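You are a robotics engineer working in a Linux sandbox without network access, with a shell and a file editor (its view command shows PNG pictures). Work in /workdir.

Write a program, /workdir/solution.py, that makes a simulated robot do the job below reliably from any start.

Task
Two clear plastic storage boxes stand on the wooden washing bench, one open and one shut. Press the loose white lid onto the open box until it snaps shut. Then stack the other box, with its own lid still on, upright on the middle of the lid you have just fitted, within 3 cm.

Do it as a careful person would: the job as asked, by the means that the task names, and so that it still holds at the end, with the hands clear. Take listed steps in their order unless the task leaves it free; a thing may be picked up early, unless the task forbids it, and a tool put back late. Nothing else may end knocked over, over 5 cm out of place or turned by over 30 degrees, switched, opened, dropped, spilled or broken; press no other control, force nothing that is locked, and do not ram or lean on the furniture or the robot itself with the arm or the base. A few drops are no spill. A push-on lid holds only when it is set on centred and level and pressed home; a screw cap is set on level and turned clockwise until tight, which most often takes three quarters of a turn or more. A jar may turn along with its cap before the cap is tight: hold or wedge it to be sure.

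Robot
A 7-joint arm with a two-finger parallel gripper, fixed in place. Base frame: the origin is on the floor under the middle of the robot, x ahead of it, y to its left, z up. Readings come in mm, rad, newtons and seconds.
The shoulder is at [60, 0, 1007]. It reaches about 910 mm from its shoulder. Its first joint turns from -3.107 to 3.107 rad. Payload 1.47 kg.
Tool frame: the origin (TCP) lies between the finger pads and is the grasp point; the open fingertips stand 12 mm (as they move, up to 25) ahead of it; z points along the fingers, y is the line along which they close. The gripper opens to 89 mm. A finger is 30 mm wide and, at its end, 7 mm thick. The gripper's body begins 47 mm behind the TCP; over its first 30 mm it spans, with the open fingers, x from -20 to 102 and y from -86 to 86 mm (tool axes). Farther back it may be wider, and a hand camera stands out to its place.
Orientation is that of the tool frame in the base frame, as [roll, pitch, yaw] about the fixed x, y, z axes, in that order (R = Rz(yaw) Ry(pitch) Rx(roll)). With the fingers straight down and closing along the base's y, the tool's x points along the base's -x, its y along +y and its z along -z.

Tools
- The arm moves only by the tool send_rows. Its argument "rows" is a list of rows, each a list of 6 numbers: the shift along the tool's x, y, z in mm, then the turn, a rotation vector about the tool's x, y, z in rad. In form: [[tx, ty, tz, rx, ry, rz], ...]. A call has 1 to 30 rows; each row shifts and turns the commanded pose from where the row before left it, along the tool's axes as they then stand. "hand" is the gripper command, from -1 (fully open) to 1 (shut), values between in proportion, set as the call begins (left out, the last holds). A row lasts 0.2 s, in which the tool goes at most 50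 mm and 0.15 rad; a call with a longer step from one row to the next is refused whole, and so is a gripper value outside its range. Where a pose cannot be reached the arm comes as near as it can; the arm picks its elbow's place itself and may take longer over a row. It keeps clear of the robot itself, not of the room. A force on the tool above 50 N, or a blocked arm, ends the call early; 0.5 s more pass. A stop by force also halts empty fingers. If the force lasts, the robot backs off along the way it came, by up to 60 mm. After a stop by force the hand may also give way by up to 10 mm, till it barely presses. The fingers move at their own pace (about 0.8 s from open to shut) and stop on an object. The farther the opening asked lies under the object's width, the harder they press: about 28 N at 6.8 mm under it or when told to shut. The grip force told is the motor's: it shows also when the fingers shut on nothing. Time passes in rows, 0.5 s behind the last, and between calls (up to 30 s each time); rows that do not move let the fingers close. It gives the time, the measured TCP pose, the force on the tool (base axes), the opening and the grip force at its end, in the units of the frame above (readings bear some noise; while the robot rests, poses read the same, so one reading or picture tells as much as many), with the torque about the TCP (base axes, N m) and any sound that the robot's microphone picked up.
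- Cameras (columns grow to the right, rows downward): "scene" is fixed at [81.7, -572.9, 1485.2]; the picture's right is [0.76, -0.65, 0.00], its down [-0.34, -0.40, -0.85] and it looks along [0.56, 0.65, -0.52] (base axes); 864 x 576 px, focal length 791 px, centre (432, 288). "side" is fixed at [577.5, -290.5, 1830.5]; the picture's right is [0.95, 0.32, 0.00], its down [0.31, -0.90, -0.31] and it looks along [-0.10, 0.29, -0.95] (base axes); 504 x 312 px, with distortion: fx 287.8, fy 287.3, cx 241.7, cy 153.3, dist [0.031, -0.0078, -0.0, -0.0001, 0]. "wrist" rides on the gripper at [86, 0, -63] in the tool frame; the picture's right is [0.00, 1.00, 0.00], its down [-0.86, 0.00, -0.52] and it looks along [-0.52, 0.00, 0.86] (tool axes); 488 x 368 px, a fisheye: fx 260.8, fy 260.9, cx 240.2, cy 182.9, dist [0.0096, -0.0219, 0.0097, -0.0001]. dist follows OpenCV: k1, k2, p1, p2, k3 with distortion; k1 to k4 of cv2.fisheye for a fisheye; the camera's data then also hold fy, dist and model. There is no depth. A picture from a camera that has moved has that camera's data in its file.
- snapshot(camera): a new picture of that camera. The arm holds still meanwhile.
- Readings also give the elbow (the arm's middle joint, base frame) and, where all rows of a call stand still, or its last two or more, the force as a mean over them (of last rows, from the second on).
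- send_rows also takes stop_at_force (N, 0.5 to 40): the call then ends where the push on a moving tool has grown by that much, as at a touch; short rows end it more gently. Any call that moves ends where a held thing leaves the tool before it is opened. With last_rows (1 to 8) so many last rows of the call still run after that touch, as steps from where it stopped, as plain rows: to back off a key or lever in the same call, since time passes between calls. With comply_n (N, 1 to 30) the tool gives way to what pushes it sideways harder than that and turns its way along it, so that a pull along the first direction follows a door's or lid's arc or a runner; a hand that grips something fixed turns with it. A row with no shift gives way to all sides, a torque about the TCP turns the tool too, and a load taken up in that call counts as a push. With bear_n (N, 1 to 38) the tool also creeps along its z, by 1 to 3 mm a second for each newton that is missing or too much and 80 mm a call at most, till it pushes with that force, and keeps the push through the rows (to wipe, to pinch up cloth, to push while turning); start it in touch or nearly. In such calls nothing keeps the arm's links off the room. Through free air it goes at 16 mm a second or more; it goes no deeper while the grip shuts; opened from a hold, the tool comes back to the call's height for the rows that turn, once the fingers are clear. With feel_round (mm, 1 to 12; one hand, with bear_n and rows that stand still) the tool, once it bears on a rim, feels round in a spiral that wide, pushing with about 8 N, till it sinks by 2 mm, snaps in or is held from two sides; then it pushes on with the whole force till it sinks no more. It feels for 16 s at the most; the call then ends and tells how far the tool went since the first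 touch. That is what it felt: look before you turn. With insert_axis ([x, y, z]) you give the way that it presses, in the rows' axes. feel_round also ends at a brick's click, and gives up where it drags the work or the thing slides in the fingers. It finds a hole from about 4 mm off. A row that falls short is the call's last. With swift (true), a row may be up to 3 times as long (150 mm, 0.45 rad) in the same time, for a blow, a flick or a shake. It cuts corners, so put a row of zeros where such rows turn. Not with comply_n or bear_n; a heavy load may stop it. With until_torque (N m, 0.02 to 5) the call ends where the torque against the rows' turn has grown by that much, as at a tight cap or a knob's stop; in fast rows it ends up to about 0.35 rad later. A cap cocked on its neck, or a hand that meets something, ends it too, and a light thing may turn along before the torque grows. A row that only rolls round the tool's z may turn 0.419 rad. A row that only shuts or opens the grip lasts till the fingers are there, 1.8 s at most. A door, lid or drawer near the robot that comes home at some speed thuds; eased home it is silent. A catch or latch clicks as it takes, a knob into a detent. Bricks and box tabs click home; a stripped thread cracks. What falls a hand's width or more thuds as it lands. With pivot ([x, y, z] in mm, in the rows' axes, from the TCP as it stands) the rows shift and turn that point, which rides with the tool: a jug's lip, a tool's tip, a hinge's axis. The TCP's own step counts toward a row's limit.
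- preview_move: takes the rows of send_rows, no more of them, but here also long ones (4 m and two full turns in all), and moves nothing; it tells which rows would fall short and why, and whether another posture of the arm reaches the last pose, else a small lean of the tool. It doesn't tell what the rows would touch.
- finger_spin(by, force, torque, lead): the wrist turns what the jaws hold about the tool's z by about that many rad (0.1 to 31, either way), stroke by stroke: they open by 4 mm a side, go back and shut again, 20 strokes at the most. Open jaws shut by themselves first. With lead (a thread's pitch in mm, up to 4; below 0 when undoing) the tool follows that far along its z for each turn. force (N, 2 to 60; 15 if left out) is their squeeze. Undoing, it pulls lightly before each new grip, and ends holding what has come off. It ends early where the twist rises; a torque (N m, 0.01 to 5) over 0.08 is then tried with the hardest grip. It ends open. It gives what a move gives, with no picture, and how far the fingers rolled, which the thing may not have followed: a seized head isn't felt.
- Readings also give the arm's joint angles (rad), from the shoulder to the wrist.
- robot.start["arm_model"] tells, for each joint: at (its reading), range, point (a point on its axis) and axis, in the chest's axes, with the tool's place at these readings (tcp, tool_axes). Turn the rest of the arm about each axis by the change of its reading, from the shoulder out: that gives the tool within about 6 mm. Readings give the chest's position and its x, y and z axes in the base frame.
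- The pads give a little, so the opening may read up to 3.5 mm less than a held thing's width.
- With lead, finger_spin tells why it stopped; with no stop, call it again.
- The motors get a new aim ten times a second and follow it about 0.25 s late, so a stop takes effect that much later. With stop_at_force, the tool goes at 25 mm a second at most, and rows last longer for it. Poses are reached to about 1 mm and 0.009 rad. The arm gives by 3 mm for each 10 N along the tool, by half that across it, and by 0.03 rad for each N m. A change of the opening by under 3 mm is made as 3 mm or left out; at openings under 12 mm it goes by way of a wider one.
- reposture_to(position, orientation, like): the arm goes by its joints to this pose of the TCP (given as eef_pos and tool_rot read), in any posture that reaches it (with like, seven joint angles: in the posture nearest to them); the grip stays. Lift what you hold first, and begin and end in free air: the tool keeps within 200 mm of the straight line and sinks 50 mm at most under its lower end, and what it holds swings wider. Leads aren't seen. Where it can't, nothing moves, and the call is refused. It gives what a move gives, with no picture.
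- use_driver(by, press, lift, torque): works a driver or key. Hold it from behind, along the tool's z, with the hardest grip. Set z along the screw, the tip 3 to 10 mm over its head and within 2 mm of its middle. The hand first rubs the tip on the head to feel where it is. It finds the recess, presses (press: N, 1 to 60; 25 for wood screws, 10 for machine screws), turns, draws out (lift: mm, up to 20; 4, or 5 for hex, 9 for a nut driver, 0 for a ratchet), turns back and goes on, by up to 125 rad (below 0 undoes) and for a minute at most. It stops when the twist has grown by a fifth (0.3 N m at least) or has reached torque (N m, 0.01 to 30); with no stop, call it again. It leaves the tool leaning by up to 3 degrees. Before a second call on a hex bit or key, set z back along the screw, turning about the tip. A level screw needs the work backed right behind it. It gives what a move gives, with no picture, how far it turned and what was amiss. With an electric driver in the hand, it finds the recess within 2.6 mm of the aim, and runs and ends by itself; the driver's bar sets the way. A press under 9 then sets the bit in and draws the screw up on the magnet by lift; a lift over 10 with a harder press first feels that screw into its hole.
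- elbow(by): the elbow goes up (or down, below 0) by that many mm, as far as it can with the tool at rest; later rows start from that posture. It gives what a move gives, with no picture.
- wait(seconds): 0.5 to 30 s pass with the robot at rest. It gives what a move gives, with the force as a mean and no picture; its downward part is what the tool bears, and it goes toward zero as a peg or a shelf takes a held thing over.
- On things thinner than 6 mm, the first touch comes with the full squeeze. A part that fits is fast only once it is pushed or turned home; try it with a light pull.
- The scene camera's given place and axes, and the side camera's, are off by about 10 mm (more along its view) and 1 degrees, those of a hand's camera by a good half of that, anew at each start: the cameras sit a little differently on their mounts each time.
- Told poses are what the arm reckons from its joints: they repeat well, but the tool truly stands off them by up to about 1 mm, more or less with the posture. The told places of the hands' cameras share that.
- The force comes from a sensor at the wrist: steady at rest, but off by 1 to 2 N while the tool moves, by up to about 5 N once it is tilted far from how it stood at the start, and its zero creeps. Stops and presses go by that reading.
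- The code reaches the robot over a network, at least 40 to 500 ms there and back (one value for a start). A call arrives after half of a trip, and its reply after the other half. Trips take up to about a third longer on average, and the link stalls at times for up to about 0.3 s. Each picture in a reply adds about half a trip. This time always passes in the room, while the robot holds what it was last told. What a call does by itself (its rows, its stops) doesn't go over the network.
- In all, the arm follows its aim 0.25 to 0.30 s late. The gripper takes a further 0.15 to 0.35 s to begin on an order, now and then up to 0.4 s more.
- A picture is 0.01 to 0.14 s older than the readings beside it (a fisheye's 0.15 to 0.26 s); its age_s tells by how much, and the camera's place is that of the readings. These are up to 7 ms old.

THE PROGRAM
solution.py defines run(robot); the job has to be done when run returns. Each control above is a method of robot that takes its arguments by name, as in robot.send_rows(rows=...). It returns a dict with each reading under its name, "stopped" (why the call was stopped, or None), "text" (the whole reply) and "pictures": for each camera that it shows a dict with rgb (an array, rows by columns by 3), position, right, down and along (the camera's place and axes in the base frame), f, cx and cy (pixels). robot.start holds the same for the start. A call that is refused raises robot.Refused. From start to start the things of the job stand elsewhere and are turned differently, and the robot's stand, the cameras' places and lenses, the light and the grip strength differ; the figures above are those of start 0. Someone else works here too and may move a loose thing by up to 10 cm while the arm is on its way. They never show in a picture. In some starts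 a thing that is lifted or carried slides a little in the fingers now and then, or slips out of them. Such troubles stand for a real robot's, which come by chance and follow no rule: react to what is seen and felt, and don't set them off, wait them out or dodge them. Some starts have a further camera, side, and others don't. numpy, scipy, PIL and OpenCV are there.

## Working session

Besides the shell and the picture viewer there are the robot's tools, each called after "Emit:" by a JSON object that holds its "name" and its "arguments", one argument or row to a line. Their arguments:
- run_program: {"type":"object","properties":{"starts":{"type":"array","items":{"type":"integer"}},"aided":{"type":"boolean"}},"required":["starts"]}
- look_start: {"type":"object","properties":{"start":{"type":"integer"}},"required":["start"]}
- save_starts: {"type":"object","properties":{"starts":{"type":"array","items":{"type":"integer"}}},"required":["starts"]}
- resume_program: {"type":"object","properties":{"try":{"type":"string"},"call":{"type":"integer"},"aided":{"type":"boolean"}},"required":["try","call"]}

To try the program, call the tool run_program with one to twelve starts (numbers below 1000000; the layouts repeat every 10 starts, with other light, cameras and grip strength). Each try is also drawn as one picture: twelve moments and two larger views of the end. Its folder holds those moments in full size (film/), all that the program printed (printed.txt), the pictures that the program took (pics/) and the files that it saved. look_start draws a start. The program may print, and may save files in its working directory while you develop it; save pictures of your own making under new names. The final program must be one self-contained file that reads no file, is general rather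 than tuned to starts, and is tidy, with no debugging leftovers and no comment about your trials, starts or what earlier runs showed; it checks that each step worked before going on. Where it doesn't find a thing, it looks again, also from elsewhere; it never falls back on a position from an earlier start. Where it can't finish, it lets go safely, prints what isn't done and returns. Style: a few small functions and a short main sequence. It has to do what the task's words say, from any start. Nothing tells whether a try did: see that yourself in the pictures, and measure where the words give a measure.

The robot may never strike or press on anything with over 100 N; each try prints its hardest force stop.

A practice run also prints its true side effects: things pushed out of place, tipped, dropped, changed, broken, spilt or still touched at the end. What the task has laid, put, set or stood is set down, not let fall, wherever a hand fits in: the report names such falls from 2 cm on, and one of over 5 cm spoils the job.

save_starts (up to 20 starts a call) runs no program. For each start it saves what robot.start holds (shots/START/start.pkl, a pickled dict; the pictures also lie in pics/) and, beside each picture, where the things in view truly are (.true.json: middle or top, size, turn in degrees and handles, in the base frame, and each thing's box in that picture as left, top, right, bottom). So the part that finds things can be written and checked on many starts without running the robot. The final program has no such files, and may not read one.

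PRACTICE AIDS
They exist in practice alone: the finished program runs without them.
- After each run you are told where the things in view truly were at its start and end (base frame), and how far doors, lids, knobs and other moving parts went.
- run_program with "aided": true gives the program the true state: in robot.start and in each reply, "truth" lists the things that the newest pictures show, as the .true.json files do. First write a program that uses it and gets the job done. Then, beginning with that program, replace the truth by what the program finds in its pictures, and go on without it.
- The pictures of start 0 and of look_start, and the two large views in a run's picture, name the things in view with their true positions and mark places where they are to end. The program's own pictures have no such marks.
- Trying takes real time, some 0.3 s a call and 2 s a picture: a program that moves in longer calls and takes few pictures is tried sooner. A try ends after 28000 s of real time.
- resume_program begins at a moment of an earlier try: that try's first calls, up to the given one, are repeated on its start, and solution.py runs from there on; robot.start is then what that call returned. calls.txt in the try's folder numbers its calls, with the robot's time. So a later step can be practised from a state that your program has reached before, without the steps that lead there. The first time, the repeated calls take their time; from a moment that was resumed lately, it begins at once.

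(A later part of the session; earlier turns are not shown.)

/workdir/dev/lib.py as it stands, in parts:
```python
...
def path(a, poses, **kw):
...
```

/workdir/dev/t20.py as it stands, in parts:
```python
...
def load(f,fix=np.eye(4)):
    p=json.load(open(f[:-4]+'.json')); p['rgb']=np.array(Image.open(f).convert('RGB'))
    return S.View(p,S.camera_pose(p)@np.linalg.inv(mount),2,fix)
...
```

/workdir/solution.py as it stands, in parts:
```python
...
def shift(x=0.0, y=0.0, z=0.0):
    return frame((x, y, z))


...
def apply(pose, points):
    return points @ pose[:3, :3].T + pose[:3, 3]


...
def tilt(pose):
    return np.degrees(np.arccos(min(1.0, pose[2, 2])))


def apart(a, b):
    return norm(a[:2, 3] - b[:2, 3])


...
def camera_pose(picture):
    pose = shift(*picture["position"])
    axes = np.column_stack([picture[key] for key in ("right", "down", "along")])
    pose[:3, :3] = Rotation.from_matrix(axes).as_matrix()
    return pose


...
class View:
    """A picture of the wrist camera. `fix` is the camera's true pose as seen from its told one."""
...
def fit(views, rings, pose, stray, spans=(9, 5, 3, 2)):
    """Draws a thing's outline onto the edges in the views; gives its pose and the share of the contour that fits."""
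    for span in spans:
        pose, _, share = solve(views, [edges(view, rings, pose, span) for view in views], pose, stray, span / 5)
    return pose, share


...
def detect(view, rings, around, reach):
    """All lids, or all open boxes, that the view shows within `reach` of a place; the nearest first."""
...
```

Emit:
{"name": "run_program", "arguments": {
  "starts": [2040,3151,4262,5373,6484,7595,8606,9717,10828,11939,12047,13152]
}}

```text
start 2040: the program ran to its end; ended at 168 s after 78 calls; force stops 0; side effects: none; picture: runs/024_start2040/film.png
truly, at the start (base frame, mm): food box middle [588.0, 264.0, 880.0], turned -111.0 degrees; food box middle [649.0, -270.0, 880.0], turned -90.0 degrees; lid middle [610.0, -30.0, 863.0], turned -90.0 degrees; lid middle [649.0, -270.0, 909.0], turned -90.0 degrees
truly, at the end (base frame, mm): food box middle [593.0, 263.0, 880.0], turned -112.0 degrees; food box middle [592.0, 262.0, 948.0], turned -102.0 degrees; lid middle [593.0, 263.0, 909.0], turned -112.0 degrees; lid middle [592.0, 262.0, 977.0], turned -102.0 degrees
truly, parts that move: torch crank turns from 0 (shut) to 360 (open) degrees: 0 at the start, 0 to 0 on the way, 0 at the end; torch switch slides from 0 (shut) to 8 (open) mm: 0 at the start, 0 to 0 on the way, 0 at the end; soap flaker crank turns from 0 (shut) to 360 (open) degrees: 0 at the start, 0 to 0 on the way, 0 at the end; peg jaw turns from 0 (shut) to 20 (open) degrees: -0 at the start, -0 to -0 on the way, -0 at the end; peg jaw turns from 0 (shut) to 20 (open) degrees: -0 at the start, -0 to -0 on the way, -0 at the end; peg jaw turns from 0 (shut) to 20 (open) degrees: -0 at the start, -0 to -0 on the way, -0 at the end; peg jaw turns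 from 0 (shut) to 20 (open) degrees: -0 at the start, -0 to -0 on the way, -0 at the end; peg jaw turns from 0 (shut) to 20 (open) degrees: -0 at the start, -0 to -0 on the way, -0 at the end
close_box: the load slipped out of the fingers
The lid has snapped shut and the other box stands on its middle.

start 3151: the program ran to its end; ended at 223 s after 103 calls; force stops 0; side effects: none; picture: runs/024_start3151/film.png
truly, at the start (base frame, mm): food box middle [627.0, 160.0, 880.0], turned -137.0 degrees; food box middle [560.0, -302.0, 880.0], turned -90.0 degrees; lid middle [560.0, -30.0, 863.0], turned -90.0 degrees; lid middle [560.0, -302.0, 909.0], turned -90.0 degrees
truly, at the end (base frame, mm): food box middle [634.0, 154.0, 880.0], turned -137.0 degrees; food box middle [634.0, 156.0, 948.0], turned 53.0 degrees; lid middle [634.0, 154.0, 909.0], turned -137.0 degrees; lid middle [634.0, 156.0, 977.0], turned 53.0 degrees
truly, parts that move: torch crank turns from 0 (shut) to 360 (open) degrees: 0 at the start, 0 to 0 on the way, 0 at the end; torch switch slides from 0 (shut) to 8 (open) mm: 0 at the start, 0 to 0 on the way, 0 at the end; soap flaker crank turns from 0 (shut) to 360 (open) degrees: 0 at the start, 0 to 0 on the way, 0 at the end; peg jaw turns from 0 (shut) to 20 (open) degrees: -0 at the start, -0 to -0 on the way, -0 at the end; peg jaw turns from 0 (shut) to 20 (open) degrees: -0 at the start, -0 to -0 on the way, -0 at the end; peg jaw turns from 0 (shut) to 20 (open) degrees: -0 at the start, -0 to -0 on the way, -0 at the end; stain spray trigger turns from 0 (shut) to 18 (open) degrees: -0 at the start, -0 to -0 on the way, -0 at the end; peg jaw turns from 0 (shut) to 20 (open) degrees: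 -0 at the start, -0 to -0 on the way, -0 at the end
close_box: the load slipped out of the fingers
close_box: the load slipped out of the fingers
close_box: the load slipped out of the fingers
The lid has snapped shut and the other box stands on its middle.

start 4262: the program ran to its end; ended at 142 s after 62 calls; force stops 0; side effects: none; picture: runs/024_start4262/film.png
truly, at the start (base frame, mm): food box middle [617.0, 264.0, 880.0], turned 169.0 degrees; food box middle [664.0, -270.0, 880.0], turned -90.0 degrees; lid middle [610.0, -30.0, 863.0], turned -90.0 degrees
truly, at the end (base frame, mm): food box middle [619.0, 269.0, 880.0], turned 168.0 degrees; food box middle [621.0, 270.0, 948.0], turned -2.0 degrees; lid middle [619.0, 269.0, 909.0], turned -12.0 degrees; lid middle [621.0, 270.0, 977.0], turned -2.0 degrees
truly, parts that move: torch crank turns from 0 (shut) to 360 (open) degrees: 0 at the start, 0 to 0 on the way, 0 at the end; torch switch slides from 0 (shut) to 8 (open) mm: 0 at the start, 0 to 0 on the way, 0 at the end; soap flaker crank turns from 0 (shut) to 360 (open) degrees: 0 at the start, 0 to 0 on the way, 0 at the end; grater drum turns from 0 (shut) to 360 (open) degrees: 0 at the start, 0 to 0 on the way, 0 at the end; peg jaw turns from 0 (shut) to 20 (open) degrees: -0 at the start, -0 to -0 on the way, -0 at the end; peg jaw turns from 0 (shut) to 20 (open) degrees: -0 at the start, -0 to -0 on the way, -0 at the end; peg jaw turns from 0 (shut) to 20 (open) degrees: -0 at the start, -0 to -0 on the way, -0 at the end; peg jaw turns from 0 (shut) to 20 (open) degrees: -0 at the start, -0 to -0 on the way, -0 at the end
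The lid has snapped shut and the other box stands on its middle.

start 5373: the program ran to its end; ended at 318 s after 154 calls; force stops 0; side effects: none; picture: runs/024_start5373/film.png
truly, at the start (base frame, mm): food box middle [591.0, 379.0, 880.0], turned 33.0 degrees; food box middle [611.0, -220.0, 880.0], turned -90.0 degrees; lid middle [560.0, 20.0, 863.0], turned -90.0 degrees; lid middle [611.0, -220.0, 909.0], turned -90.0 degrees
truly, at the end (base frame, mm): food box middle [599.0, 378.0, 880.0], turned 31.0 degrees; food box middle [598.0, 376.0, 948.0], turned 41.0 degrees; lid middle [599.0, 378.0, 909.0], turned -149.0 degrees; lid middle [598.0, 376.0, 977.0], turned 41.0 degrees
truly, parts that move: torch crank turns from 0 (shut) to 360 (open) degrees: 0 at the start, 0 to 0 on the way, 0 at the end; torch switch slides from 0 (shut) to 8 (open) mm: 0 at the start, 0 to 0 on the way, 0 at the end; soap flaker crank turns from 0 (shut) to 360 (open) degrees: 0 at the start, 0 to 0 on the way, 0 at the end; grater drum turns from 0 (shut) to 360 (open) degrees: 0 at the start, 0 to 0 on the way, 0 at the end; peg jaw turns from 0 (shut) to 20 (open) degrees: -0 at the start, -0 to -0 on the way, -0 at the end; peg jaw turns from 0 (shut) to 20 (open) degrees: -0 at the start, -0 to -0 on the way, -0 at the end; peg jaw turns from 0 (shut) to 20 (open) degrees: -0 at the start, -0 to -0 on the way, -0 at the end; stain spray trigger turns from 0 (shut) to 18 (open) degrees: -0 at the start, -0 to -0 on the way, -0 at the end
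close_box: the load slipped out of the fingers
close_box: the load slipped out of the fingers
close_box: the fingers missed the rim
close_box: the fingers missed the rim
close_box: the fingers missed the rim
close_box: the fingers missed the rim
close_box: the fingers missed the rim
close_box: the fingers missed the rim
close_box: the fingers missed the rim
The lid has snapped shut and the other box stands on its middle.

start 6484: the program ran to its end; ended at 192 s after 88 calls; force stops 0; side effects: none; picture: runs/024_start6484/film.png
truly, at the start (base frame, mm): food box middle [548.0, 319.0, 880.0], turned -64.0 degrees; food box middle [506.0, -270.0, 880.0], turned -90.0 degrees; lid middle [610.0, -30.0, 863.0], turned -90.0 degrees; lid middle [506.0, -270.0, 909.0], turned -90.0 degrees; torch crank middle [706.0, -305.0, 915.0], turned to 0.0 degrees (shut 0.0, open 360.0)
truly, at the end (base frame, mm): food box middle [554.0, 322.0, 880.0], turned -64.0 degrees; lid middle [554.0, 322.0, 909.0], turned -64.0 degrees; lid middle [554.0, 321.0, 977.0], turned -55.0 degrees
truly, parts that move: torch crank turns from 0 (shut) to 360 (open) degrees: 0 at the start, 0 to 0 on the way, 0 at the end; torch switch slides from 0 (shut) to 8 (open) mm: 0 at the start, 0 to 0 on the way, 0 at the end; peg jaw turns from 0 (shut) to 20 (open) degrees: -0 at the start, -0 to -0 on the way, -0 at the end; peg jaw turns from 0 (shut) to 20 (open) degrees: -0 at the start, -0 to -0 on the way, -0 at the end
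close_box: the load slipped out of the fingers
close_box: the load slipped out of the fingers
The lid has snapped shut and the other box stands on its middle.

start 7595: the program ran to its end; ended at 189 s after 77 calls; force stops 0; side effects: none; picture: runs/024_start7595/film.png
truly, at the start (base frame, mm): food box middle [563.0, 312.0, 880.0], turned -166.0 degrees; food box middle [560.0, -320.0, 880.0], turned -90.0 degrees; lid middle [560.0, -30.0, 863.0], turned -90.0 degrees; lid middle [560.0, -320.0, 909.0], turned -90.0 degrees
truly, at the end (base frame, mm): food box middle [562.0, 319.0, 880.0], turned -166.0 degrees; food box middle [564.0, 320.0, 948.0], turned 24.0 degrees; lid middle [562.0, 319.0, 909.0], turned 14.0 degrees; lid middle [564.0, 320.0, 977.0], turned 24.0 degrees
truly, parts that move: torch crank turns from 0 (shut) to 360 (open) degrees: 0 at the start, 0 to 0 on the way, 0 at the end; torch switch slides from 0 (shut) to 8 (open) mm: 0 at the start, 0 to 0 on the way, 0 at the end; soap flaker crank turns from 0 (shut) to 360 (open) degrees: 0 at the start, 0 to 0 on the way, 0 at the end; peg jaw turns from 0 (shut) to 20 (open) degrees: -0 at the start, -0 to -0 on the way, -0 at the end; peg jaw turns from 0 (shut) to 20 (open) degrees: -0 at the start, -0 to -0 on the way, -0 at the end; peg jaw turns from 0 (shut) to 20 (open) degrees: -0 at the start, -0 to -0 on the way, -0 at the end; stain spray trigger turns from 0 (shut) to 18 (open) degrees: -0 at the start, -0 to -0 on the way, -0 at the end; peg jaw turns from 0 (shut) to 20 (open) degrees: -0 at the start, -0 to -0 on the way, -0 at the end
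close_box: the load slipped out of the fingers
The lid has snapped shut and the other box stands on its middle.

start 8606: the program ran to its end; ended at 164 s after 72 calls; force stops 0; side effects: none; picture: runs/024_start8606/film.png
truly, at the start (base frame, mm): food box middle [609.0, 324.0, 880.0], turned 149.0 degrees; food box middle [580.0, -270.0, 880.0], turned -90.0 degrees; lid middle [610.0, -30.0, 863.0], turned -90.0 degrees
truly, at the end (base frame, mm): food box middle [610.0, 329.0, 880.0], turned 150.0 degrees; lid middle [610.0, 329.0, 909.0], turned -30.0 degrees; lid middle [609.0, 329.0, 977.0], turned -20.0 degrees
truly, parts that move: torch crank turns from 0 (shut) to 360 (open) degrees: 0 at the start, 0 to 0 on the way, 0 at the end; torch switch slides from 0 (shut) to 8 (open) mm: 0 at the start, 0 to 0 on the way, 0 at the end; peg jaw turns from 0 (shut) to 20 (open) degrees: -0 at the start, -0 to -0 on the way, -0 at the end; peg jaw turns from 0 (shut) to 20 (open) degrees: -0 at the start, -0 to -0 on the way, -0 at the end; peg jaw turns from 0 (shut) to 20 (open) degrees: -0 at the start, -0 to -0 on the way, -0 at the end; peg jaw turns from 0 (shut) to 20 (open) degrees: -0 at the start, -0 to -0 on the way, -0 at the end; peg jaw turns from 0 (shut) to 20 (open) degrees: -0 at the start, -0 to -0 on the way, -0 at the end; peg jaw turns from 0 (shut) to 20 (open) degrees: -0 at the start, -0 to -0 on the way, -0 at the end
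close_box: the load slipped out of the fingers
The lid has snapped shut and the other box stands on its middle.

start 9717: the program ran to its end; ended at 193 s after 82 calls; force stops 0; side effects: none; picture: runs/024_start9717/film.png
truly, at the start (base frame, mm): food box middle [822.0, 156.0, 880.0], turned -101.0 degrees; food box middle [650.0, -270.0, 880.0], turned -90.0 degrees; lid middle [610.0, -30.0, 863.0], turned -90.0 degrees; lid middle [650.0, -270.0, 909.0], turned -90.0 degrees
truly, at the end (base frame, mm): food box middle [820.0, 152.0, 880.0], turned -102.0 degrees; food box middle [819.0, 151.0, 948.0], turned -93.0 degrees; lid middle [820.0, 152.0, 909.0], turned -102.0 degrees; lid middle [819.0, 151.0, 977.0], turned -93.0 degrees
truly, parts that move: torch crank turns from 0 (shut) to 360 (open) degrees: 0 at the start, 0 to 0 on the way, 0 at the end; torch switch slides from 0 (shut) to 8 (open) mm: 0 at the start, 0 to 0 on the way, 0 at the end; soap flaker crank turns from 0 (shut) to 360 (open) degrees: 0 at the start, 0 to 0 on the way, 0 at the end; peg jaw turns from 0 (shut) to 20 (open) degrees: -0 at the start, -0 to -0 on the way, -0 at the end; peg jaw turns from 0 (shut) to 20 (open) degrees: -0 at the start, -0 to -0 on the way, -0 at the end; peg jaw turns from 0 (shut) to 20 (open) degrees: -0 at the start, -0 to -0 on the way, -0 at the end; stain spray trigger turns from 0 (shut) to 18 (open) degrees: -0 at the start, -0 to -0 on the way, -0 at the end; peg jaw turns from 0 (shut) to 20 (open) degrees: -0 at the start, -0 to -0 on the way, -0 at the end
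The lid has snapped shut and the other box stands on its middle.

start 10828: the program ran to its end; ended at 136 s after 59 calls; force stops 0; side effects: none; picture: runs/024_start10828/film.png
truly, at the start (base frame, mm): food box middle [590.0, 115.0, 880.0], turned -48.0 degrees; food box middle [583.0, -320.0, 880.0], turned -90.0 degrees; lid middle [610.0, -80.0, 863.0], turned -90.0 degrees; lid middle [583.0, -320.0, 909.0], turned -90.0 degrees
truly, at the end (base frame, mm): food box middle [594.0, 119.0, 880.0], turned -48.0 degrees; food box middle [594.0, 118.0, 948.0], turned -38.0 degrees; lid middle [594.0, 119.0, 909.0], turned -48.0 degrees; lid middle [594.0, 118.0, 977.0], turned -38.0 degrees
truly, parts that move: torch crank turns from 0 (shut) to 360 (open) degrees: 0 at the start, 0 to 0 on the way, 0 at the end; torch switch slides from 0 (shut) to 8 (open) mm: 0 at the start, 0 to 0 on the way, 0 at the end; soap flaker crank turns from 0 (shut) to 360 (open) degrees: 0 at the start, 0 to 0 on the way, 0 at the end; peg jaw turns from 0 (shut) to 20 (open) degrees: -0 at the start, -0 to -0 on the way, -0 at the end; peg jaw turns from 0 (shut) to 20 (open) degrees: -0 at the start, -0 to -0 on the way, -0 at the end; peg jaw turns from 0 (shut) to 20 (open) degrees: -0 at the start, -0 to -0 on the way, -0 at the end; peg jaw turns from 0 (shut) to 20 (open) degrees: -0 at the start, -0 to -0 on the way, -0 at the end; peg jaw turns from 0 (shut) to 20 (open) degrees: -0 at the start, -0 to -0 on the way, -0 at the end
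The lid has snapped shut and the other box stands on its middle.

start 11939: the program ran to its end; ended at 156 s after 72 calls; force stops 0; side effects: none; picture: runs/024_start11939/film.png
truly, at the start (base frame, mm): food box middle [556.0, 290.0, 880.0], turned 8.0 degrees; food box middle [527.0, -220.0, 880.0], turned -90.0 degrees; lid middle [610.0, 20.0, 863.0], turned -90.0 degrees; lid middle [527.0, -220.0, 909.0], turned -90.0 degrees
truly, at the end (base frame, mm): food box middle [557.0, 299.0, 880.0], turned 8.0 degrees; food box middle [558.0, 301.0, 948.0], turned 18.0 degrees; lid middle [557.0, 299.0, 909.0], turned 8.0 degrees; lid middle [558.0, 301.0, 977.0], turned 18.0 degrees
truly, parts that move: torch crank turns from 0 (shut) to 360 (open) degrees: 0 at the start, 0 to 0 on the way, 0 at the end; torch switch slides from 0 (shut) to 8 (open) mm: 0 at the start, 0 to 0 on the way, 0 at the end
close_box: the fingers missed the rim
The lid has snapped shut and the other box stands on its middle.

start 12047: the program ran to its end; ended at 215 s after 97 calls; force stops 0; side effects: none; picture: runs/024_start12047/film.png
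truly, at the start (base frame, mm): food box middle [822.0, 156.0, 880.0], turned -101.0 degrees; food box middle [650.0, -270.0, 880.0], turned -90.0 degrees; lid middle [610.0, -30.0, 863.0], turned -90.0 degrees
truly, at the end (base frame, mm): food box middle [823.0, 153.0, 880.0], turned -101.0 degrees; food box middle [823.0, 153.0, 948.0], turned -91.0 degrees; lid middle [823.0, 153.0, 909.0], turned -101.0 degrees; lid middle [823.0, 153.0, 977.0], turned -91.0 degrees
truly, parts that move: torch crank turns from 0 (shut) to 360 (open) degrees: 0 at the start, 0 to 0 on the way, 0 at the end; torch switch slides from 0 (shut) to 8 (open) mm: 0 at the start, 0 to 0 on the way, 0 at the end; soap flaker crank turns from 0 (shut) to 360 (open) degrees: 0 at the start, 0 to 0 on the way, 0 at the end; grater drum turns from 0 (shut) to 360 (open) degrees: 0 at the start, 0 to 0 on the way, 0 at the end; peg jaw turns from 0 (shut) to 20 (open) degrees: -0 at the start, -0 to -0 on the way, -0 at the end; peg jaw turns from 0 (shut) to 20 (open) degrees: -0 at the start, -0 to -0 on the way, -0 at the end; peg jaw turns from 0 (shut) to 20 (open) degrees: -0 at the start, -0 to -0 on the way, -0 at the end; peg jaw turns from 0 (shut) to 20 (open) degrees: -0 at the start, -0 to -0 on the way, -0 at the end
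close_box: the load slipped out of the fingers
close_box: the load slipped out of the fingers
The lid has snapped shut and the other box stands on its middle.

start 13152: the program ran to its end; ended at 190 s after 88 calls; force stops 0; side effects: none; picture: runs/024_start13152/film.png
truly, at the start (base frame, mm): food box middle [617.0, 264.0, 880.0], turned 169.0 degrees; food box middle [664.0, -270.0, 880.0], turned -90.0 degrees; lid middle [610.0, -30.0, 863.0], turned -90.0 degrees
truly, at the end (base frame, mm): food box middle [622.0, 273.0, 880.0], turned 169.0 degrees; food box middle [623.0, 273.0, 948.0], turned 1.0 degrees; lid middle [622.0, 273.0, 909.0], turned -10.0 degrees; lid middle [623.0, 273.0, 977.0], turned 1.0 degrees
truly, parts that move: torch crank turns from 0 (shut) to 360 (open) degrees: 0 at the start, 0 to 0 on the way, 0 at the end; torch switch slides from 0 (shut) to 8 (open) mm: 0 at the start, 0 to 0 on the way, 0 at the end; soap flaker crank turns from 0 (shut) to 360 (open) degrees: 0 at the start, 0 to 0 on the way, 0 at the end; grater drum turns from 0 (shut) to 360 (open) degrees: 0 at the start, 0 to 0 on the way, 0 at the end; peg jaw turns from 0 (shut) to 20 (open) degrees: -0 at the start, -0 to -0 on the way, -0 at the end; peg jaw turns from 0 (shut) to 20 (open) degrees: -0 at the start, -0 to -0 on the way, -0 at the end; peg jaw turns from 0 (shut) to 20 (open) degrees: -0 at the start, -0 to -0 on the way, -0 at the end; peg jaw turns from 0 (shut) to 20 (open) degrees: -0 at the start, -0 to -0 on the way, -0 at the end
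close_box: the load slipped out of the fingers
stack: the fingers missed the rim
The lid has snapped shut and the other box stands on its middle.
```

View /workdir/runs/024_start5373/film.png

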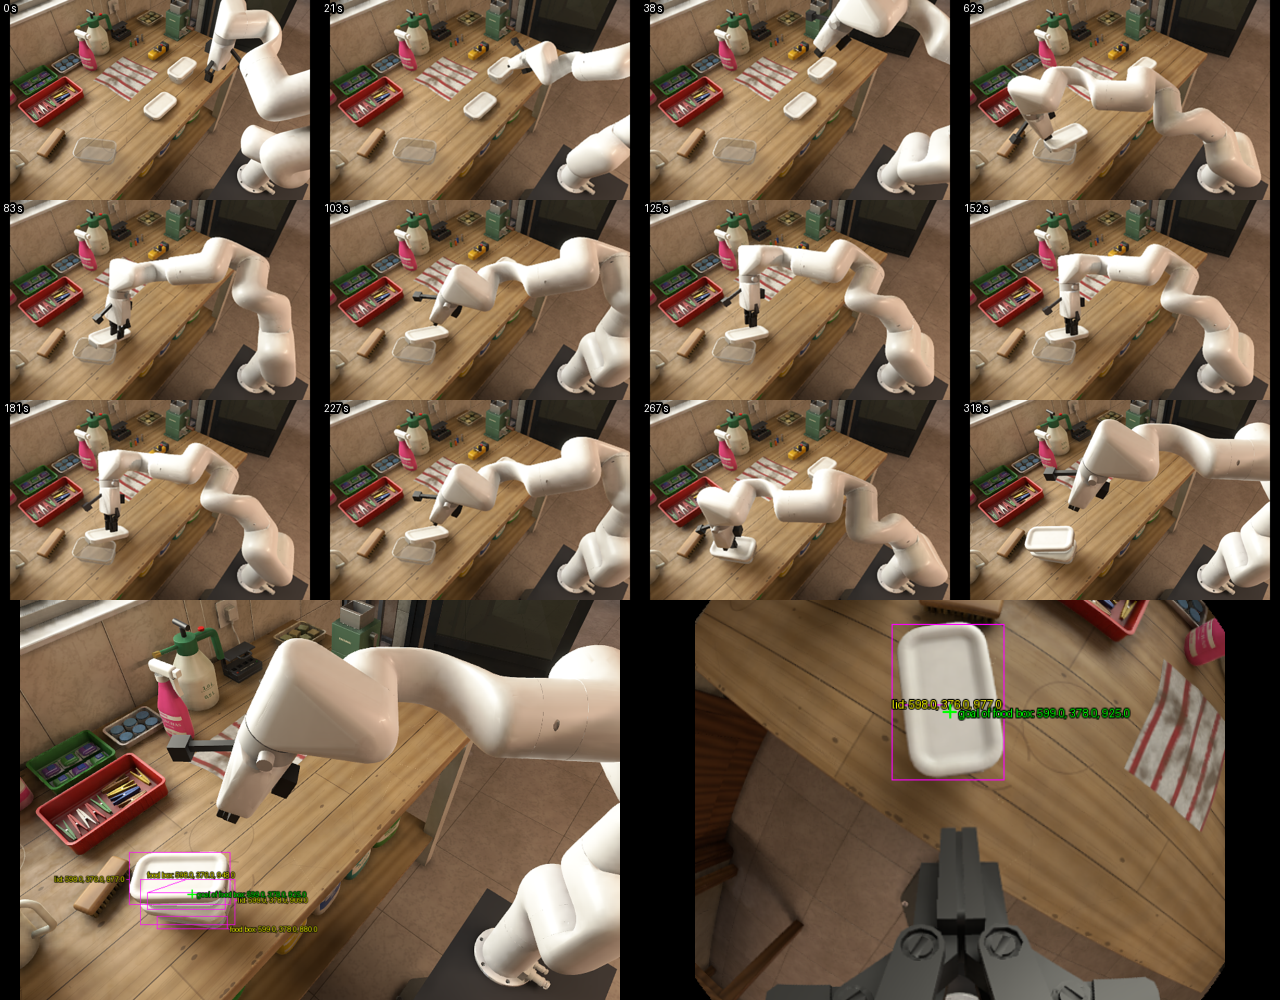

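```bash
cd /workdir && cp solution.py dev/final_v2.py && sed -n 20,135p runs/024_start5373/calls.txt | awk '{printf "%s:%s:%s ", $1,$2,substr($4,1,4)}'; echo; python3 - <<'E'
from PIL import Image
import glob
fs=sorted(glob.glob('runs/024_start5373/pics/*_wrist.png'))
print(len(fs),[f[-13:-10] for f in fs])
fs=fs[14:38]
W=Image.new('RGB',(260*6,196*4))
for i,f in enumerate(fs):
    W.paste(Image.open(f).resize((260,196)),((i%6)*260,(i//6)*196))
W.save('dev/m5373.png')
E
```

```text
20:41.5:send 21:41.6:snap 22:44.9:send 23:45.0:snap 24:49.8:send 25:49.9:snap 26:52.5:send 27:55.6:send 28:57.0:send 29:61.9:send 30:63.4:send 31:64.8:send 32:68.9:send 33:69.0:snap 34:72.3:send 35:72.4:snap 36:75.6:send 37:75.7:snap 38:79.9:send 39:80.0:snap 40:82.8:send 41:85.8:send 42:87.2:send 43:90.0:send 44:91.5:send 45:92.7:send 46:96.2:send 47:96.3:snap 48:99.9:send 49:100.0:snap 50:103.2:send 51:103.4:snap 52:107.8:send 53:107.9:snap 54:110.1:send 55:113.1:send 56:114.6:send 57:116.0:send 58:117.3:send 59:121.0:send 60:121.1:snap 61:125.5:send 62:125.6:snap 63:128.0:send 64:131.0:send 65:132.5:send 66:133.9:send 67:135.2:send 68:138.8:send 69:138.9:snap 70:143.3:send 71:143.4:snap 72:145.6:send 73:148.7:send 74:150.1:send 75:151.6:send 76:152.8:send 77:156.5:send 78:156.6:snap 79:161.0:send 80:161.1:snap 81:163.3:send 82:166.4:send 83:167.6:send 84:168.9:send 85:170.2:send 86:173.8:send 87:173.9:snap 88:178.3:send 89:178.4:snap 90:180.6:send 91:183.9:send 92:185.3:send 93:186.8:send 94:188.1:send 95:191.7:send 96:191.8:snap 97:196.4:send 98:196.5:snap 99:198.7:send 100:202.0:send 101:203.2:send 102:204.7:send 103:205.9:send 104:209.6:send 105:209.7:snap 106:214.1:send 107:214.2:snap 108:216.4:send 109:219.5:send 110:220.9:send 111:222.4:send 112:223.7:send 113:227.3:send 114:227.4:snap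 115:231.8:send 116:231.9:snap 117:234.7:send 118:237.9:send 119:239.4:send 120:242.9:send 121:244.3:send 122:244.4:snap 123:246.2:send 124:251.6:send 125:253.3:send 126:254.9:send 127:257.2:send 128:257.3:snap 129:259.8:send 130:264.6:send 131:266.8:send 132:269.1:send 133:271.4:send 134:273.4:send 135:275.5:send 
42 ['000', '004', '006', '009', '011', '014', '017', '019', '022', '025', '027', '030', '032', '044', '046', '049', '051', '062', '064', '067', '069', '078', '081', '089', '092', '100', '103', '111', '113', '122', '124', '132', '135', '143', '145', '152', '159', '168', '170', '173', '181', '187']
```

View /workdir/dev/m5373.png

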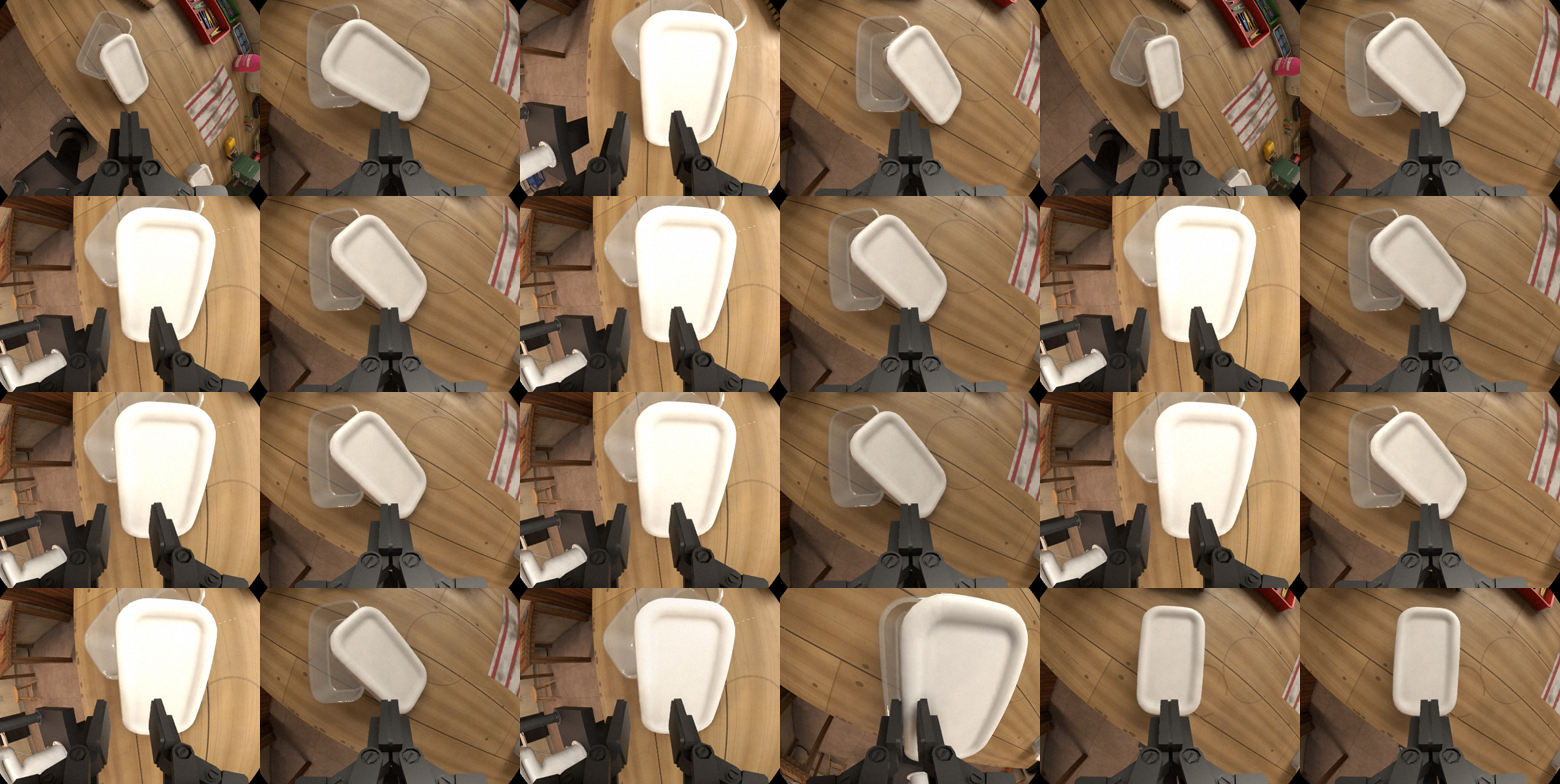

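```bash
cd /workdir && cp dev/main.py solution.py && echo ok
```

```text
ok
```

Emit:
{"name": "run_program", "arguments": {
  "starts": [5373,11939,13152],
  "aided": true
}}

```text
start 5373: the program ran to its end; ended at 202 s after 95 calls; force stops 0; side effects: none; picture: runs/025_start5373/film.png
truly, at the start (base frame, mm): food box middle [591.0, 379.0, 880.0], turned 33.0 degrees; food box middle [611.0, -220.0, 880.0], turned -90.0 degrees; lid middle [560.0, 20.0, 863.0], turned -90.0 degrees; lid middle [611.0, -220.0, 909.0], turned -90.0 degrees
truly, at the end (base frame, mm): food box middle [587.0, 385.0, 880.0], turned 33.0 degrees; food box middle [586.0, 383.0, 948.0], turned 42.0 degrees; lid middle [587.0, 385.0, 909.0], turned -147.0 degrees; lid middle [586.0, 383.0, 977.0], turned 42.0 degrees; scrubbing brush middle [770.0, 470.0, 869.0], turned -70.0 degrees
truly, parts that move: torch crank turns from 0 (shut) to 360 (open) degrees: 0 at the start, 0 to 0 on the way, 0 at the end; torch switch slides from 0 (shut) to 8 (open) mm: 0 at the start, 0 to 0 on the way, 0 at the end; soap flaker crank turns from 0 (shut) to 360 (open) degrees: 0 at the start, 0 to 0 on the way, 0 at the end; grater drum turns from 0 (shut) to 360 (open) degrees: 0 at the start, 0 to 0 on the way, 0 at the end; peg jaw turns from 0 (shut) to 20 (open) degrees: -0 at the start, -0 to -0 on the way, -0 at the end; peg jaw turns from 0 (shut) to 20 (open) degrees: -0 at the start, -0 to -0 on the way, -0 at the end; peg jaw turns from 0 (shut) to 20 (open) degrees: -0 at the start, -0 to -0 on the way, -0 at the end; stain spray trigger turns from 0 (shut) to 18 (open) degrees: -0 at the start, -0 to -0 on the way, -0 at the end
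close_box: the load slipped out of the fingers
close_box: the load slipped out of the fingers
The lid has snapped shut and the other box stands on its middle.

start 11939: the program ran to its end; ended at 132 s after 61 calls; force stops 0; side effects: none; picture: runs/025_start11939/film.png
truly, at the start (base frame, mm): food box middle [556.0, 290.0, 880.0], turned 8.0 degrees; food box middle [527.0, -220.0, 880.0], turned -90.0 degrees; lid middle [610.0, 20.0, 863.0], turned -90.0 degrees; lid middle [527.0, -220.0, 909.0], turned -90.0 degrees
truly, at the end (base frame, mm): food box middle [556.0, 298.0, 880.0], turned 7.0 degrees; food box middle [557.0, 300.0, 948.0], turned 17.0 degrees; lid middle [556.0, 298.0, 909.0], turned 7.0 degrees; lid middle [557.0, 300.0, 977.0], turned 17.0 degrees
truly, parts that move: torch crank turns from 0 (shut) to 360 (open) degrees: 0 at the start, 0 to 0 on the way, 0 at the end; torch switch slides from 0 (shut) to 8 (open) mm: 0 at the start, 0 to 0 on the way, 0 at the end
The lid has snapped shut and the other box stands on its middle.

start 13152: the program ran to its end; ended at 246 s after 113 calls; force stops 0; side effects: none; picture: runs/025_start13152/film.png
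truly, at the start (base frame, mm): food box middle [617.0, 264.0, 880.0], turned 169.0 degrees; food box middle [664.0, -270.0, 880.0], turned -90.0 degrees; lid middle [610.0, -30.0, 863.0], turned -90.0 degrees
truly, at the end (base frame, mm): food box middle [622.0, 270.0, 880.0], turned 170.0 degrees; food box middle [623.0, 270.0, 948.0], turned 2.0 degrees; lid middle [622.0, 270.0, 909.0], turned -10.0 degrees; lid middle [623.0, 270.0, 977.0], turned 2.0 degrees
truly, parts that move: torch crank turns from 0 (shut) to 360 (open) degrees: 0 at the start, 0 to 0 on the way, 0 at the end; torch switch slides from 0 (shut) to 8 (open) mm: 0 at the start, 0 to 0 on the way, 0 at the end; soap flaker crank turns from 0 (shut) to 360 (open) degrees: 0 at the start, 0 to 0 on the way, 0 at the end; grater drum turns from 0 (shut) to 360 (open) degrees: 0 at the start, 0 to 0 on the way, 0 at the end; peg jaw turns from 0 (shut) to 20 (open) degrees: -0 at the start, -0 to -0 on the way, -0 at the end; peg jaw turns from 0 (shut) to 20 (open) degrees: -0 at the start, -0 to -0 on the way, -0 at the end; peg jaw turns from 0 (shut) to 20 (open) degrees: -0 at the start, -0 to -0 on the way, -0 at the end; peg jaw turns from 0 (shut) to 20 (open) degrees: -0 at the start, -0 to -0 on the way, -0 at the end
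close_box: the load slipped out of the fingers
close_box: the load slipped out of the fingers
close_box: the fingers missed the rim
close_box: the fingers missed the rim
close_box: the load slipped out of the fingers
close_box: the fingers missed the rim
The lid has snapped shut and the other box stands on its middle.
```

Emit:
{"name": "resume_program", "arguments": {
  "try": "024_start5373",
  "call": 60,
  "aided": true
}}

```text
start 5373: the program ran to its end; ended at 290 s after 81 calls; force stops 0; side effects: none; picture: runs/026_start5373/film.png
truly, at the start (base frame, mm): food box middle [591.0, 379.0, 880.0], turned 33.0 degrees; food box middle [611.0, -220.0, 880.0], turned -90.0 degrees; lid middle [560.0, 20.0, 863.0], turned -90.0 degrees; lid middle [611.0, -220.0, 909.0], turned -90.0 degrees
truly, at the end (base frame, mm): food box middle [599.0, 376.0, 880.0], turned 32.0 degrees; food box middle [598.0, 375.0, 948.0], turned 42.0 degrees; lid middle [599.0, 376.0, 909.0], turned -148.0 degrees; lid middle [598.0, 375.0, 977.0], turned 42.0 degrees; scrubbing brush middle [770.0, 470.0, 869.0], turned -70.0 degrees
truly, parts that move: torch crank turns from 0 (shut) to 360 (open) degrees: 0 at the start, 0 to 0 on the way, 0 at the end; torch switch slides from 0 (shut) to 8 (open) mm: 0 at the start, 0 to 0 on the way, 0 at the end; soap flaker crank turns from 0 (shut) to 360 (open) degrees: 0 at the start, 0 to 0 on the way, 0 at the end; peg jaw turns from 0 (shut) to 20 (open) degrees: -0 at the start, -0 to -0 on the way, -0 at the end; peg jaw turns from 0 (shut) to 20 (open) degrees: -0 at the start, -0 to -0 on the way, -0 at the end; peg jaw turns from 0 (shut) to 20 (open) degrees: -0 at the start, -0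 to -0 on the way, -0 at the end; stain spray trigger turns from 0 (shut) to 18 (open) degrees: -0 at the start, -0 to -0 on the way, -0 at the end; peg jaw turns from 0 (shut) to 20 (open) degrees: -0 at the start, -0 to -0 on the way, -0 at the end
close_box: the fingers missed the rim
close_box: the fingers missed the rim
The lid has snapped shut and the other box stands on its middle.
```

```bash
cd /workdir && sed 's/  */ /g' runs/025_start13152/log.txt | grep -v "found box" | cut -c1-150 | sed -n 1,40p
```

```text
CAL [-4.4 -5.9 -0.2] [-0.3 0.2 0.8] 0.9
34s found lid [610.6 -29.5 863.2 90.1 3.1] l(610,-30,863 y-90 t3)
47s pick [610.7 -29. 863.1 -90. 2.7] 0.92 l(610,-30,863 y-90 t3)
GRIP -1.0 11.9 28.0 [0.1, -0.5, 1.2] -1.6
SLIP at [610.7 -23.1 936.6 -90.8 0.2]
56s *** close_box: the load slipped out of the fingers l(582,-21,863 y-88 t3)
70s found lid [582.5 -19.5 862.9 92.2 3. ] l(582,-21,863 y-88 t3)
79s pick [582.5 -19.1 862.9 -87.9 2.9] 0.89 l(582,-21,863 y-88 t3)
GRIP -1.9 11.9 27.8 [0.0, 0.0, 1.0] -2.4
SLIP at [620.8 266.6 935.9 -91.8 0.1]
91s *** close_box: the load slipped out of the fingers f(617,264,880 y169 t0) l(620,244,919 y-96 t0)
99s found lid [621.5 245.1 917.9 -96.5 2.2] f(617,264,880 y169 t0) l(620,244,919 y-96 t0)
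106s pick [621.3 246.1 916.4 -96.7 3.6] 0.97 f(617,264,880 y169 t0) l(620,244,919 y-96 t0)
GRIP -4.4 11.9 27.9 [0.3, 0.1, 3.0] -5.7
112s *** close_box: the fingers missed the rim f(618,264,880 y169 t0) l(621,243,919 y-97 t0)
120s found lid [631.1 243.7 918.3 -96.9 2. ] f(618,264,880 y169 t0) l(630,242,919 y-97 t0)
127s pick [631.1 244.6 917.2 -97. 2. ] 0.95 f(618,264,880 y169 t0) l(630,242,919 y-97 t0)
GRIP -3.5 11.9 27.6 [-0.5, -0.7, 4.3] -4.2
133s *** close_box: the fingers missed the rim f(618,264,880 y169 t0) l(631,242,919 y-97 t0)
141s found lid [641.6 242.4 918.4 -97. 1.9] f(618,264,880 y169 t0) l(640,241,919 y-97 t0)
148s pick [641.8 243.2 918.4 -97.5 2.2] 0.96 f(618,264,880 y169 t0) l(640,241,919 y-97 t0)
GRIP -0.6 11.9 27.8 [0.2, -0.6, 1.2] -0.9
160s peek [618.3 265.3 910.9 -11. 0. ] 0.88 [0.8 0.9] 0.2 f(619,264,880 y169 t0) l(623,286,937 y-11 t2)
SLIP at [619. 270.8 912.3 -10.9 0.3]
167s *** close_box: the load slipped out of the fingers f(621,271,880 y170 t0) l(620,262,916 y-12 t11)
173s found lid [621.2 267.8 915.7 -10.7 9.1] f(621,271,880 y170 t0) l(621,267,916 y-11 t9)
177s pick [621.3 267.9 915.6 -10.7 8.3] 0.88 f(621,271,880 y170 t0) l(621,267,916 y-11 t9)
GRIP -1.1 0.0 22.6 [-0.2, -0.4, 0.8] -1.1
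184s *** close_box: the fingers missed the rim f(621,270,880 y170 t0) l(621,270,911 y-10 t0)
191s found lid [621.6 271.6 910. -10.2 1. ] f(621,270,880 y170 t0) l(621,270,911 y-10 t0)
PRESS -0.1 15 24 snap
206s found lid [622.4 271.4 909.1 -10.1 0.9] f(622,270,880 y170 t0) l(622,270,909 y-10 t0)
211s found shut [ 664.4 -268.7 908.9 90. 0.8] f(664,-270,880 y-90 t0) l(664,-270,909 y-90 t0)
216s pick [ 664.5 -267.9 908.6 -90.2 2.1] 0.93 l(664,-270,909 y-90 t0)
GRIP -2.4 11.9 27.8 [0.5, -0.1, 3.1] -3.4
233s peek [621.1 271.8 909.6 -9.9 0. ] 0.85 [-1.3 0.1] 0.15 f(622,270,880 y170 t0) l(622,270,909 y-10 t0) l(627,293,985 y-10 t2)
SET 3.7
244s found shut [623.6 271.3 976.6 1.9 1. ] f(622,270,880 y170 t0) l(622,270,909 y-10 t0) l(623,270,977 y2 t0)
```

```bash
cd /workdir && sed 's/  */ /g' runs/026_start5373/log.txt | cut -c1-150 | sed -n 1,24p; echo; grep -h "^GRIP" runs/02[0-6]*/log.txt | awk '{print $2}' | sort -n | tr '\n' ' '
```

```text
CAL [-1.2 4.9 10.8] [-0.6 0.2 1. ] 0.97
158s found lid [614.8 299.5 894.9 70.2 36.3] f(594,380,880 y32 t0) l(612,300,898 y-109 t34)
165s found box [592.9 379.6 911.3 31.5 0. ] f(594,380,880 y32 t0) l(612,300,898 y-109 t34)
169s pick [614.9 296.5 902.5 70.8 42.5] 0.89 f(594,380,880 y32 t0) l(612,300,898 y-109 t34)
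GRIP 3.9 0.0 22.4 [-0.1, -0.2, 0.0] 3.9
176s *** close_box: the fingers missed the rim f(594,380,880 y32 t0) l(612,300,898 y-109 t34)
182s found lid [615.3 299.6 894.9 70.3 36.8] f(594,380,880 y32 t0) l(612,300,898 y-109 t34)
187s pick [615.1 296.8 902. 70.9 42.3] 0.88 f(594,380,880 y32 t0) l(612,300,898 y-109 t34)
GRIP 4.2 0.0 22.4 [0.1, -0.1, 0.0] 4.2
194s *** close_box: the fingers missed the rim f(594,380,880 y32 t0) l(612,300,898 y-109 t34)
200s found lid [615.2 299.7 894.7 70.2 36.5] f(594,380,880 y32 t0) l(612,300,898 y-109 t34)
204s pick [611.5 299.7 897.8 70.6 32.7] 0.97 f(594,380,880 y32 t0) l(612,300,898 y-109 t34)
GRIP -0.3 12.0 27.9 [0.0, -0.3, 1.1] -0.9
216s peek [594.3 381. 910.9 31.2 0. ] 0.92 [2. 0.5] -0.32 f(595,381,880 y32 t0) l(605,361,935 y-149 t1)
224s hooked f(599,375,880 y32 t0) l(599,376,912 y-148 t1)
229s found lid [598.6 375.3 910.1 31.5 1.4] f(598,376,880 y32 t0) l(598,376,911 y-148 t0)
PRESS -0.7 15 24 31 snap
247s found lid [599.6 375.8 908.8 31.4 1.3] f(599,376,880 y32 t0) l(599,376,909 y-148 t0)
252s found shut [ 611.2 -220. 908.7 89.6 1.7] f(611,-220,880 y-90 t0) l(611,-220,909 y-90 t0)
257s pick [ 610.8 -220.5 909. -90.2 1.1] 0.96 f(611,-220,880 y-90 t0) l(611,-220,909 y-90 t0)
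GRIP -0.8 12.0 27.3 [0.2, 0.2, 2.4] -1.9
277s peek [598.3 375.7 909.5 31.7 0. ] 1.0 [-1.2 0.6] 0.24 f(599,376,880 y32 t0) f(588,394,957 y31 t1) l(599,376,909 y-148 t0) l(588,394,986 y31 t1)
SET 1.1
288s found shut [599.2 375.5 976.5 41.6 1.4] f(599,376,880 y32 t0) f(598,375,948 y42 t0) l(599,376,909 y-148 t0) l(598,375,977 y42 t0)

-6.9 -4.4 -4.0 -3.5 -2.4 -1.9 -1.7 -1.4 -1.3 -1.1 -1.1 -1.0 -1.0 -1.0 -0.9 -0.9 -0.9 -0.9 -0.9 -0.8 -0.8 -0.7 -0.7 -0.7 -0.7 -0.6 -0.6 -0.6 -0.5 -0.5 -0.5 -0.4 -0.4 -0.4 -0.4 -0.4 -0.4 -0.4 -0.3 -0.2 -0.2 -0.2 -0.2 -0.2 -0.2 -0.2 -0.2 -0.1 -0.1 -0.1 -0.1 -0.1 -0.1 -0.0 -0.0 -0.0 -0.0 -0.0 -0.0 -0.0 0.0 0.0 0.0 0.1 0.1 0.1 0.1 0.1 0.1 0.2 0.2 0.3 0.4 0.4 0.4 0.5 0.5 0.5 0.6 0.6 0.7 0.8 0.8 0.9 1.1 1.7 3.3 3.8 3.9 4.2 
```

```bash
cd /workdir && cp dev/final_v2.py solution.py && cat > dev/t24.py <<'E'
import sys,glob,pickle,re,numpy as np
sys.path.insert(0,'/workdir')
import solution as S
from multiprocessing import Pool
np.set_printoptions(precision=1,suppress=True,linewidth=200)
def V(d): return S.View(d['pic'],d['pose'],d['gap'],d['fix'])
def cases():
    out=[]
    for r in sorted(glob.glob('runs/01[5-9]_*')+glob.glob('runs/02[0156]_*')):
        fs=sorted(glob.glob(r+'/v*.pkl')); ds=[pickle.load(open(f,'rb')) for f in fs]
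        for i,d in enumerate(ds):
            if d.get('grip') is None and 28<d['gap']<36 and d.get('truth'):
                ls=[t for t in d['truth'] if t['name']=='lid' and np.linalg.norm(np.array(t['centre'])-d['pose'][:3,3])<110]
                if len(ls)!=1: continue
                for j in range(i-1,max(i-6,-1),-1):
                    c=S.camera_pose(ds[j]['pic']); spot=S.apply(c,210*np.array([0,-0.174,0.985]))
                    if np.linalg.norm(spot-ls[0]['centre'])<55 and ds[j]['gap']<5:
                        out.append((r,fs[j],fs[i],ls[0],spot)); break
    return out
def one(a):
    r,fv,fc,t,spot=a
    view,close=V(pickle.load(open(fv,'rb'))),V(pickle.load(open(fc,'rb')))
    f=S.detect(view,S.LID,S.shift(*spot),136)
    if not f: return None
    lid=f[0]
    if S.apart(lid,S.shift(*t['centre']))>10: return None
    res=[]
    seen,sh=S.fit([close],S.LID,lid,S.FREE)
    A=S.fit([view,close],S.LID,seen,S.FREE,(3,2))
    B=S.fit([view,close],S.LID,lid,S.FREE)
    C=S.fit([view,close],S.LID,seen,S.FREE,(5,3,2))
    D=max([A,B],key=lambda x:x[1])
    E=S.fit([view,close],S.LID,seen,S.FREE)
    for p,s in ((lid,0),(seen,sh),A,B,C,D,E):
        res.append([np.linalg.norm(p[:2,3]-t['centre'][:2]),p[2,3]-t['centre'][2],S.tilt(p)-t['tilt'],s])
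    return r[5:]+fc[-10:-4],t['tilt'],np.array(res)
if __name__=='__main__':
    with Pool(4) as p: R=[x for x in p.map(one,cases()) if x]
    M=np.array([x[2] for x in R]); print(len(R))
    for k,n in enumerate(('view','close','A','B','C','D','E')):
        print(n,'rms',np.sqrt((M[:,k,:3]**2).mean(0)),'max',abs(M[:,k,:3]).max(0))
    for n,t,m in R:
        if abs(m[2:,1]).max()>2 or abs(m[2:,2]).max()>3.5: print(n,t,*[f"{x[1]:.1f}/{x[2]:.0f}/{x[3]:.2f}" for x in m])
E
OMP_NUM_THREADS=1 python3 dev/t24.py
```

```text
112
view rms [1.4 0.8 0.9] max [3.7 3.3 3.2]
close rms [1.6 3.7 4.5] max [ 4.4 11.1 10.5]
A rms [1.3 0.9 1.5] max [4.6 4.5 8.5]
B rms [1.4 0.9 1.7] max [4.8 4.5 8.5]
C rms [1.4 0.8 1.5] max [4.6 4.4 8.5]
D rms [1.4 0.8 1.5] max [4.6 4.5 8.5]
E rms [1.4 0.8 1.5] max [4.6 4.5 8.5]
025_start131520105.8 0 -1.1/2/0.00 -5.1/6/0.97 -2.6/4/0.76 -1.2/3/0.79 -1.2/3/0.79 -1.2/3/0.79 -1.2/3/0.79
026_start53730169.1 34 -3.1/2/0.00 5.2/7/0.89 4.5/9/0.74 4.4/9/0.74 4.4/9/0.74 4.5/9/0.74 4.5/9/0.75
026_start53730186.7 34 -3.1/3/0.00 4.5/7/0.88 4.0/8/0.74 4.0/8/0.75 4.0/8/0.75 4.0/8/0.75 4.1/8/0.75
026_start53730204.3 34 -3.3/3/0.00 -0.4/-3/0.95 -0.2/-1/0.83 4.5/9/0.79 -0.2/-1/0.84 -0.2/-1/0.83 -0.2/-1/0.84
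```

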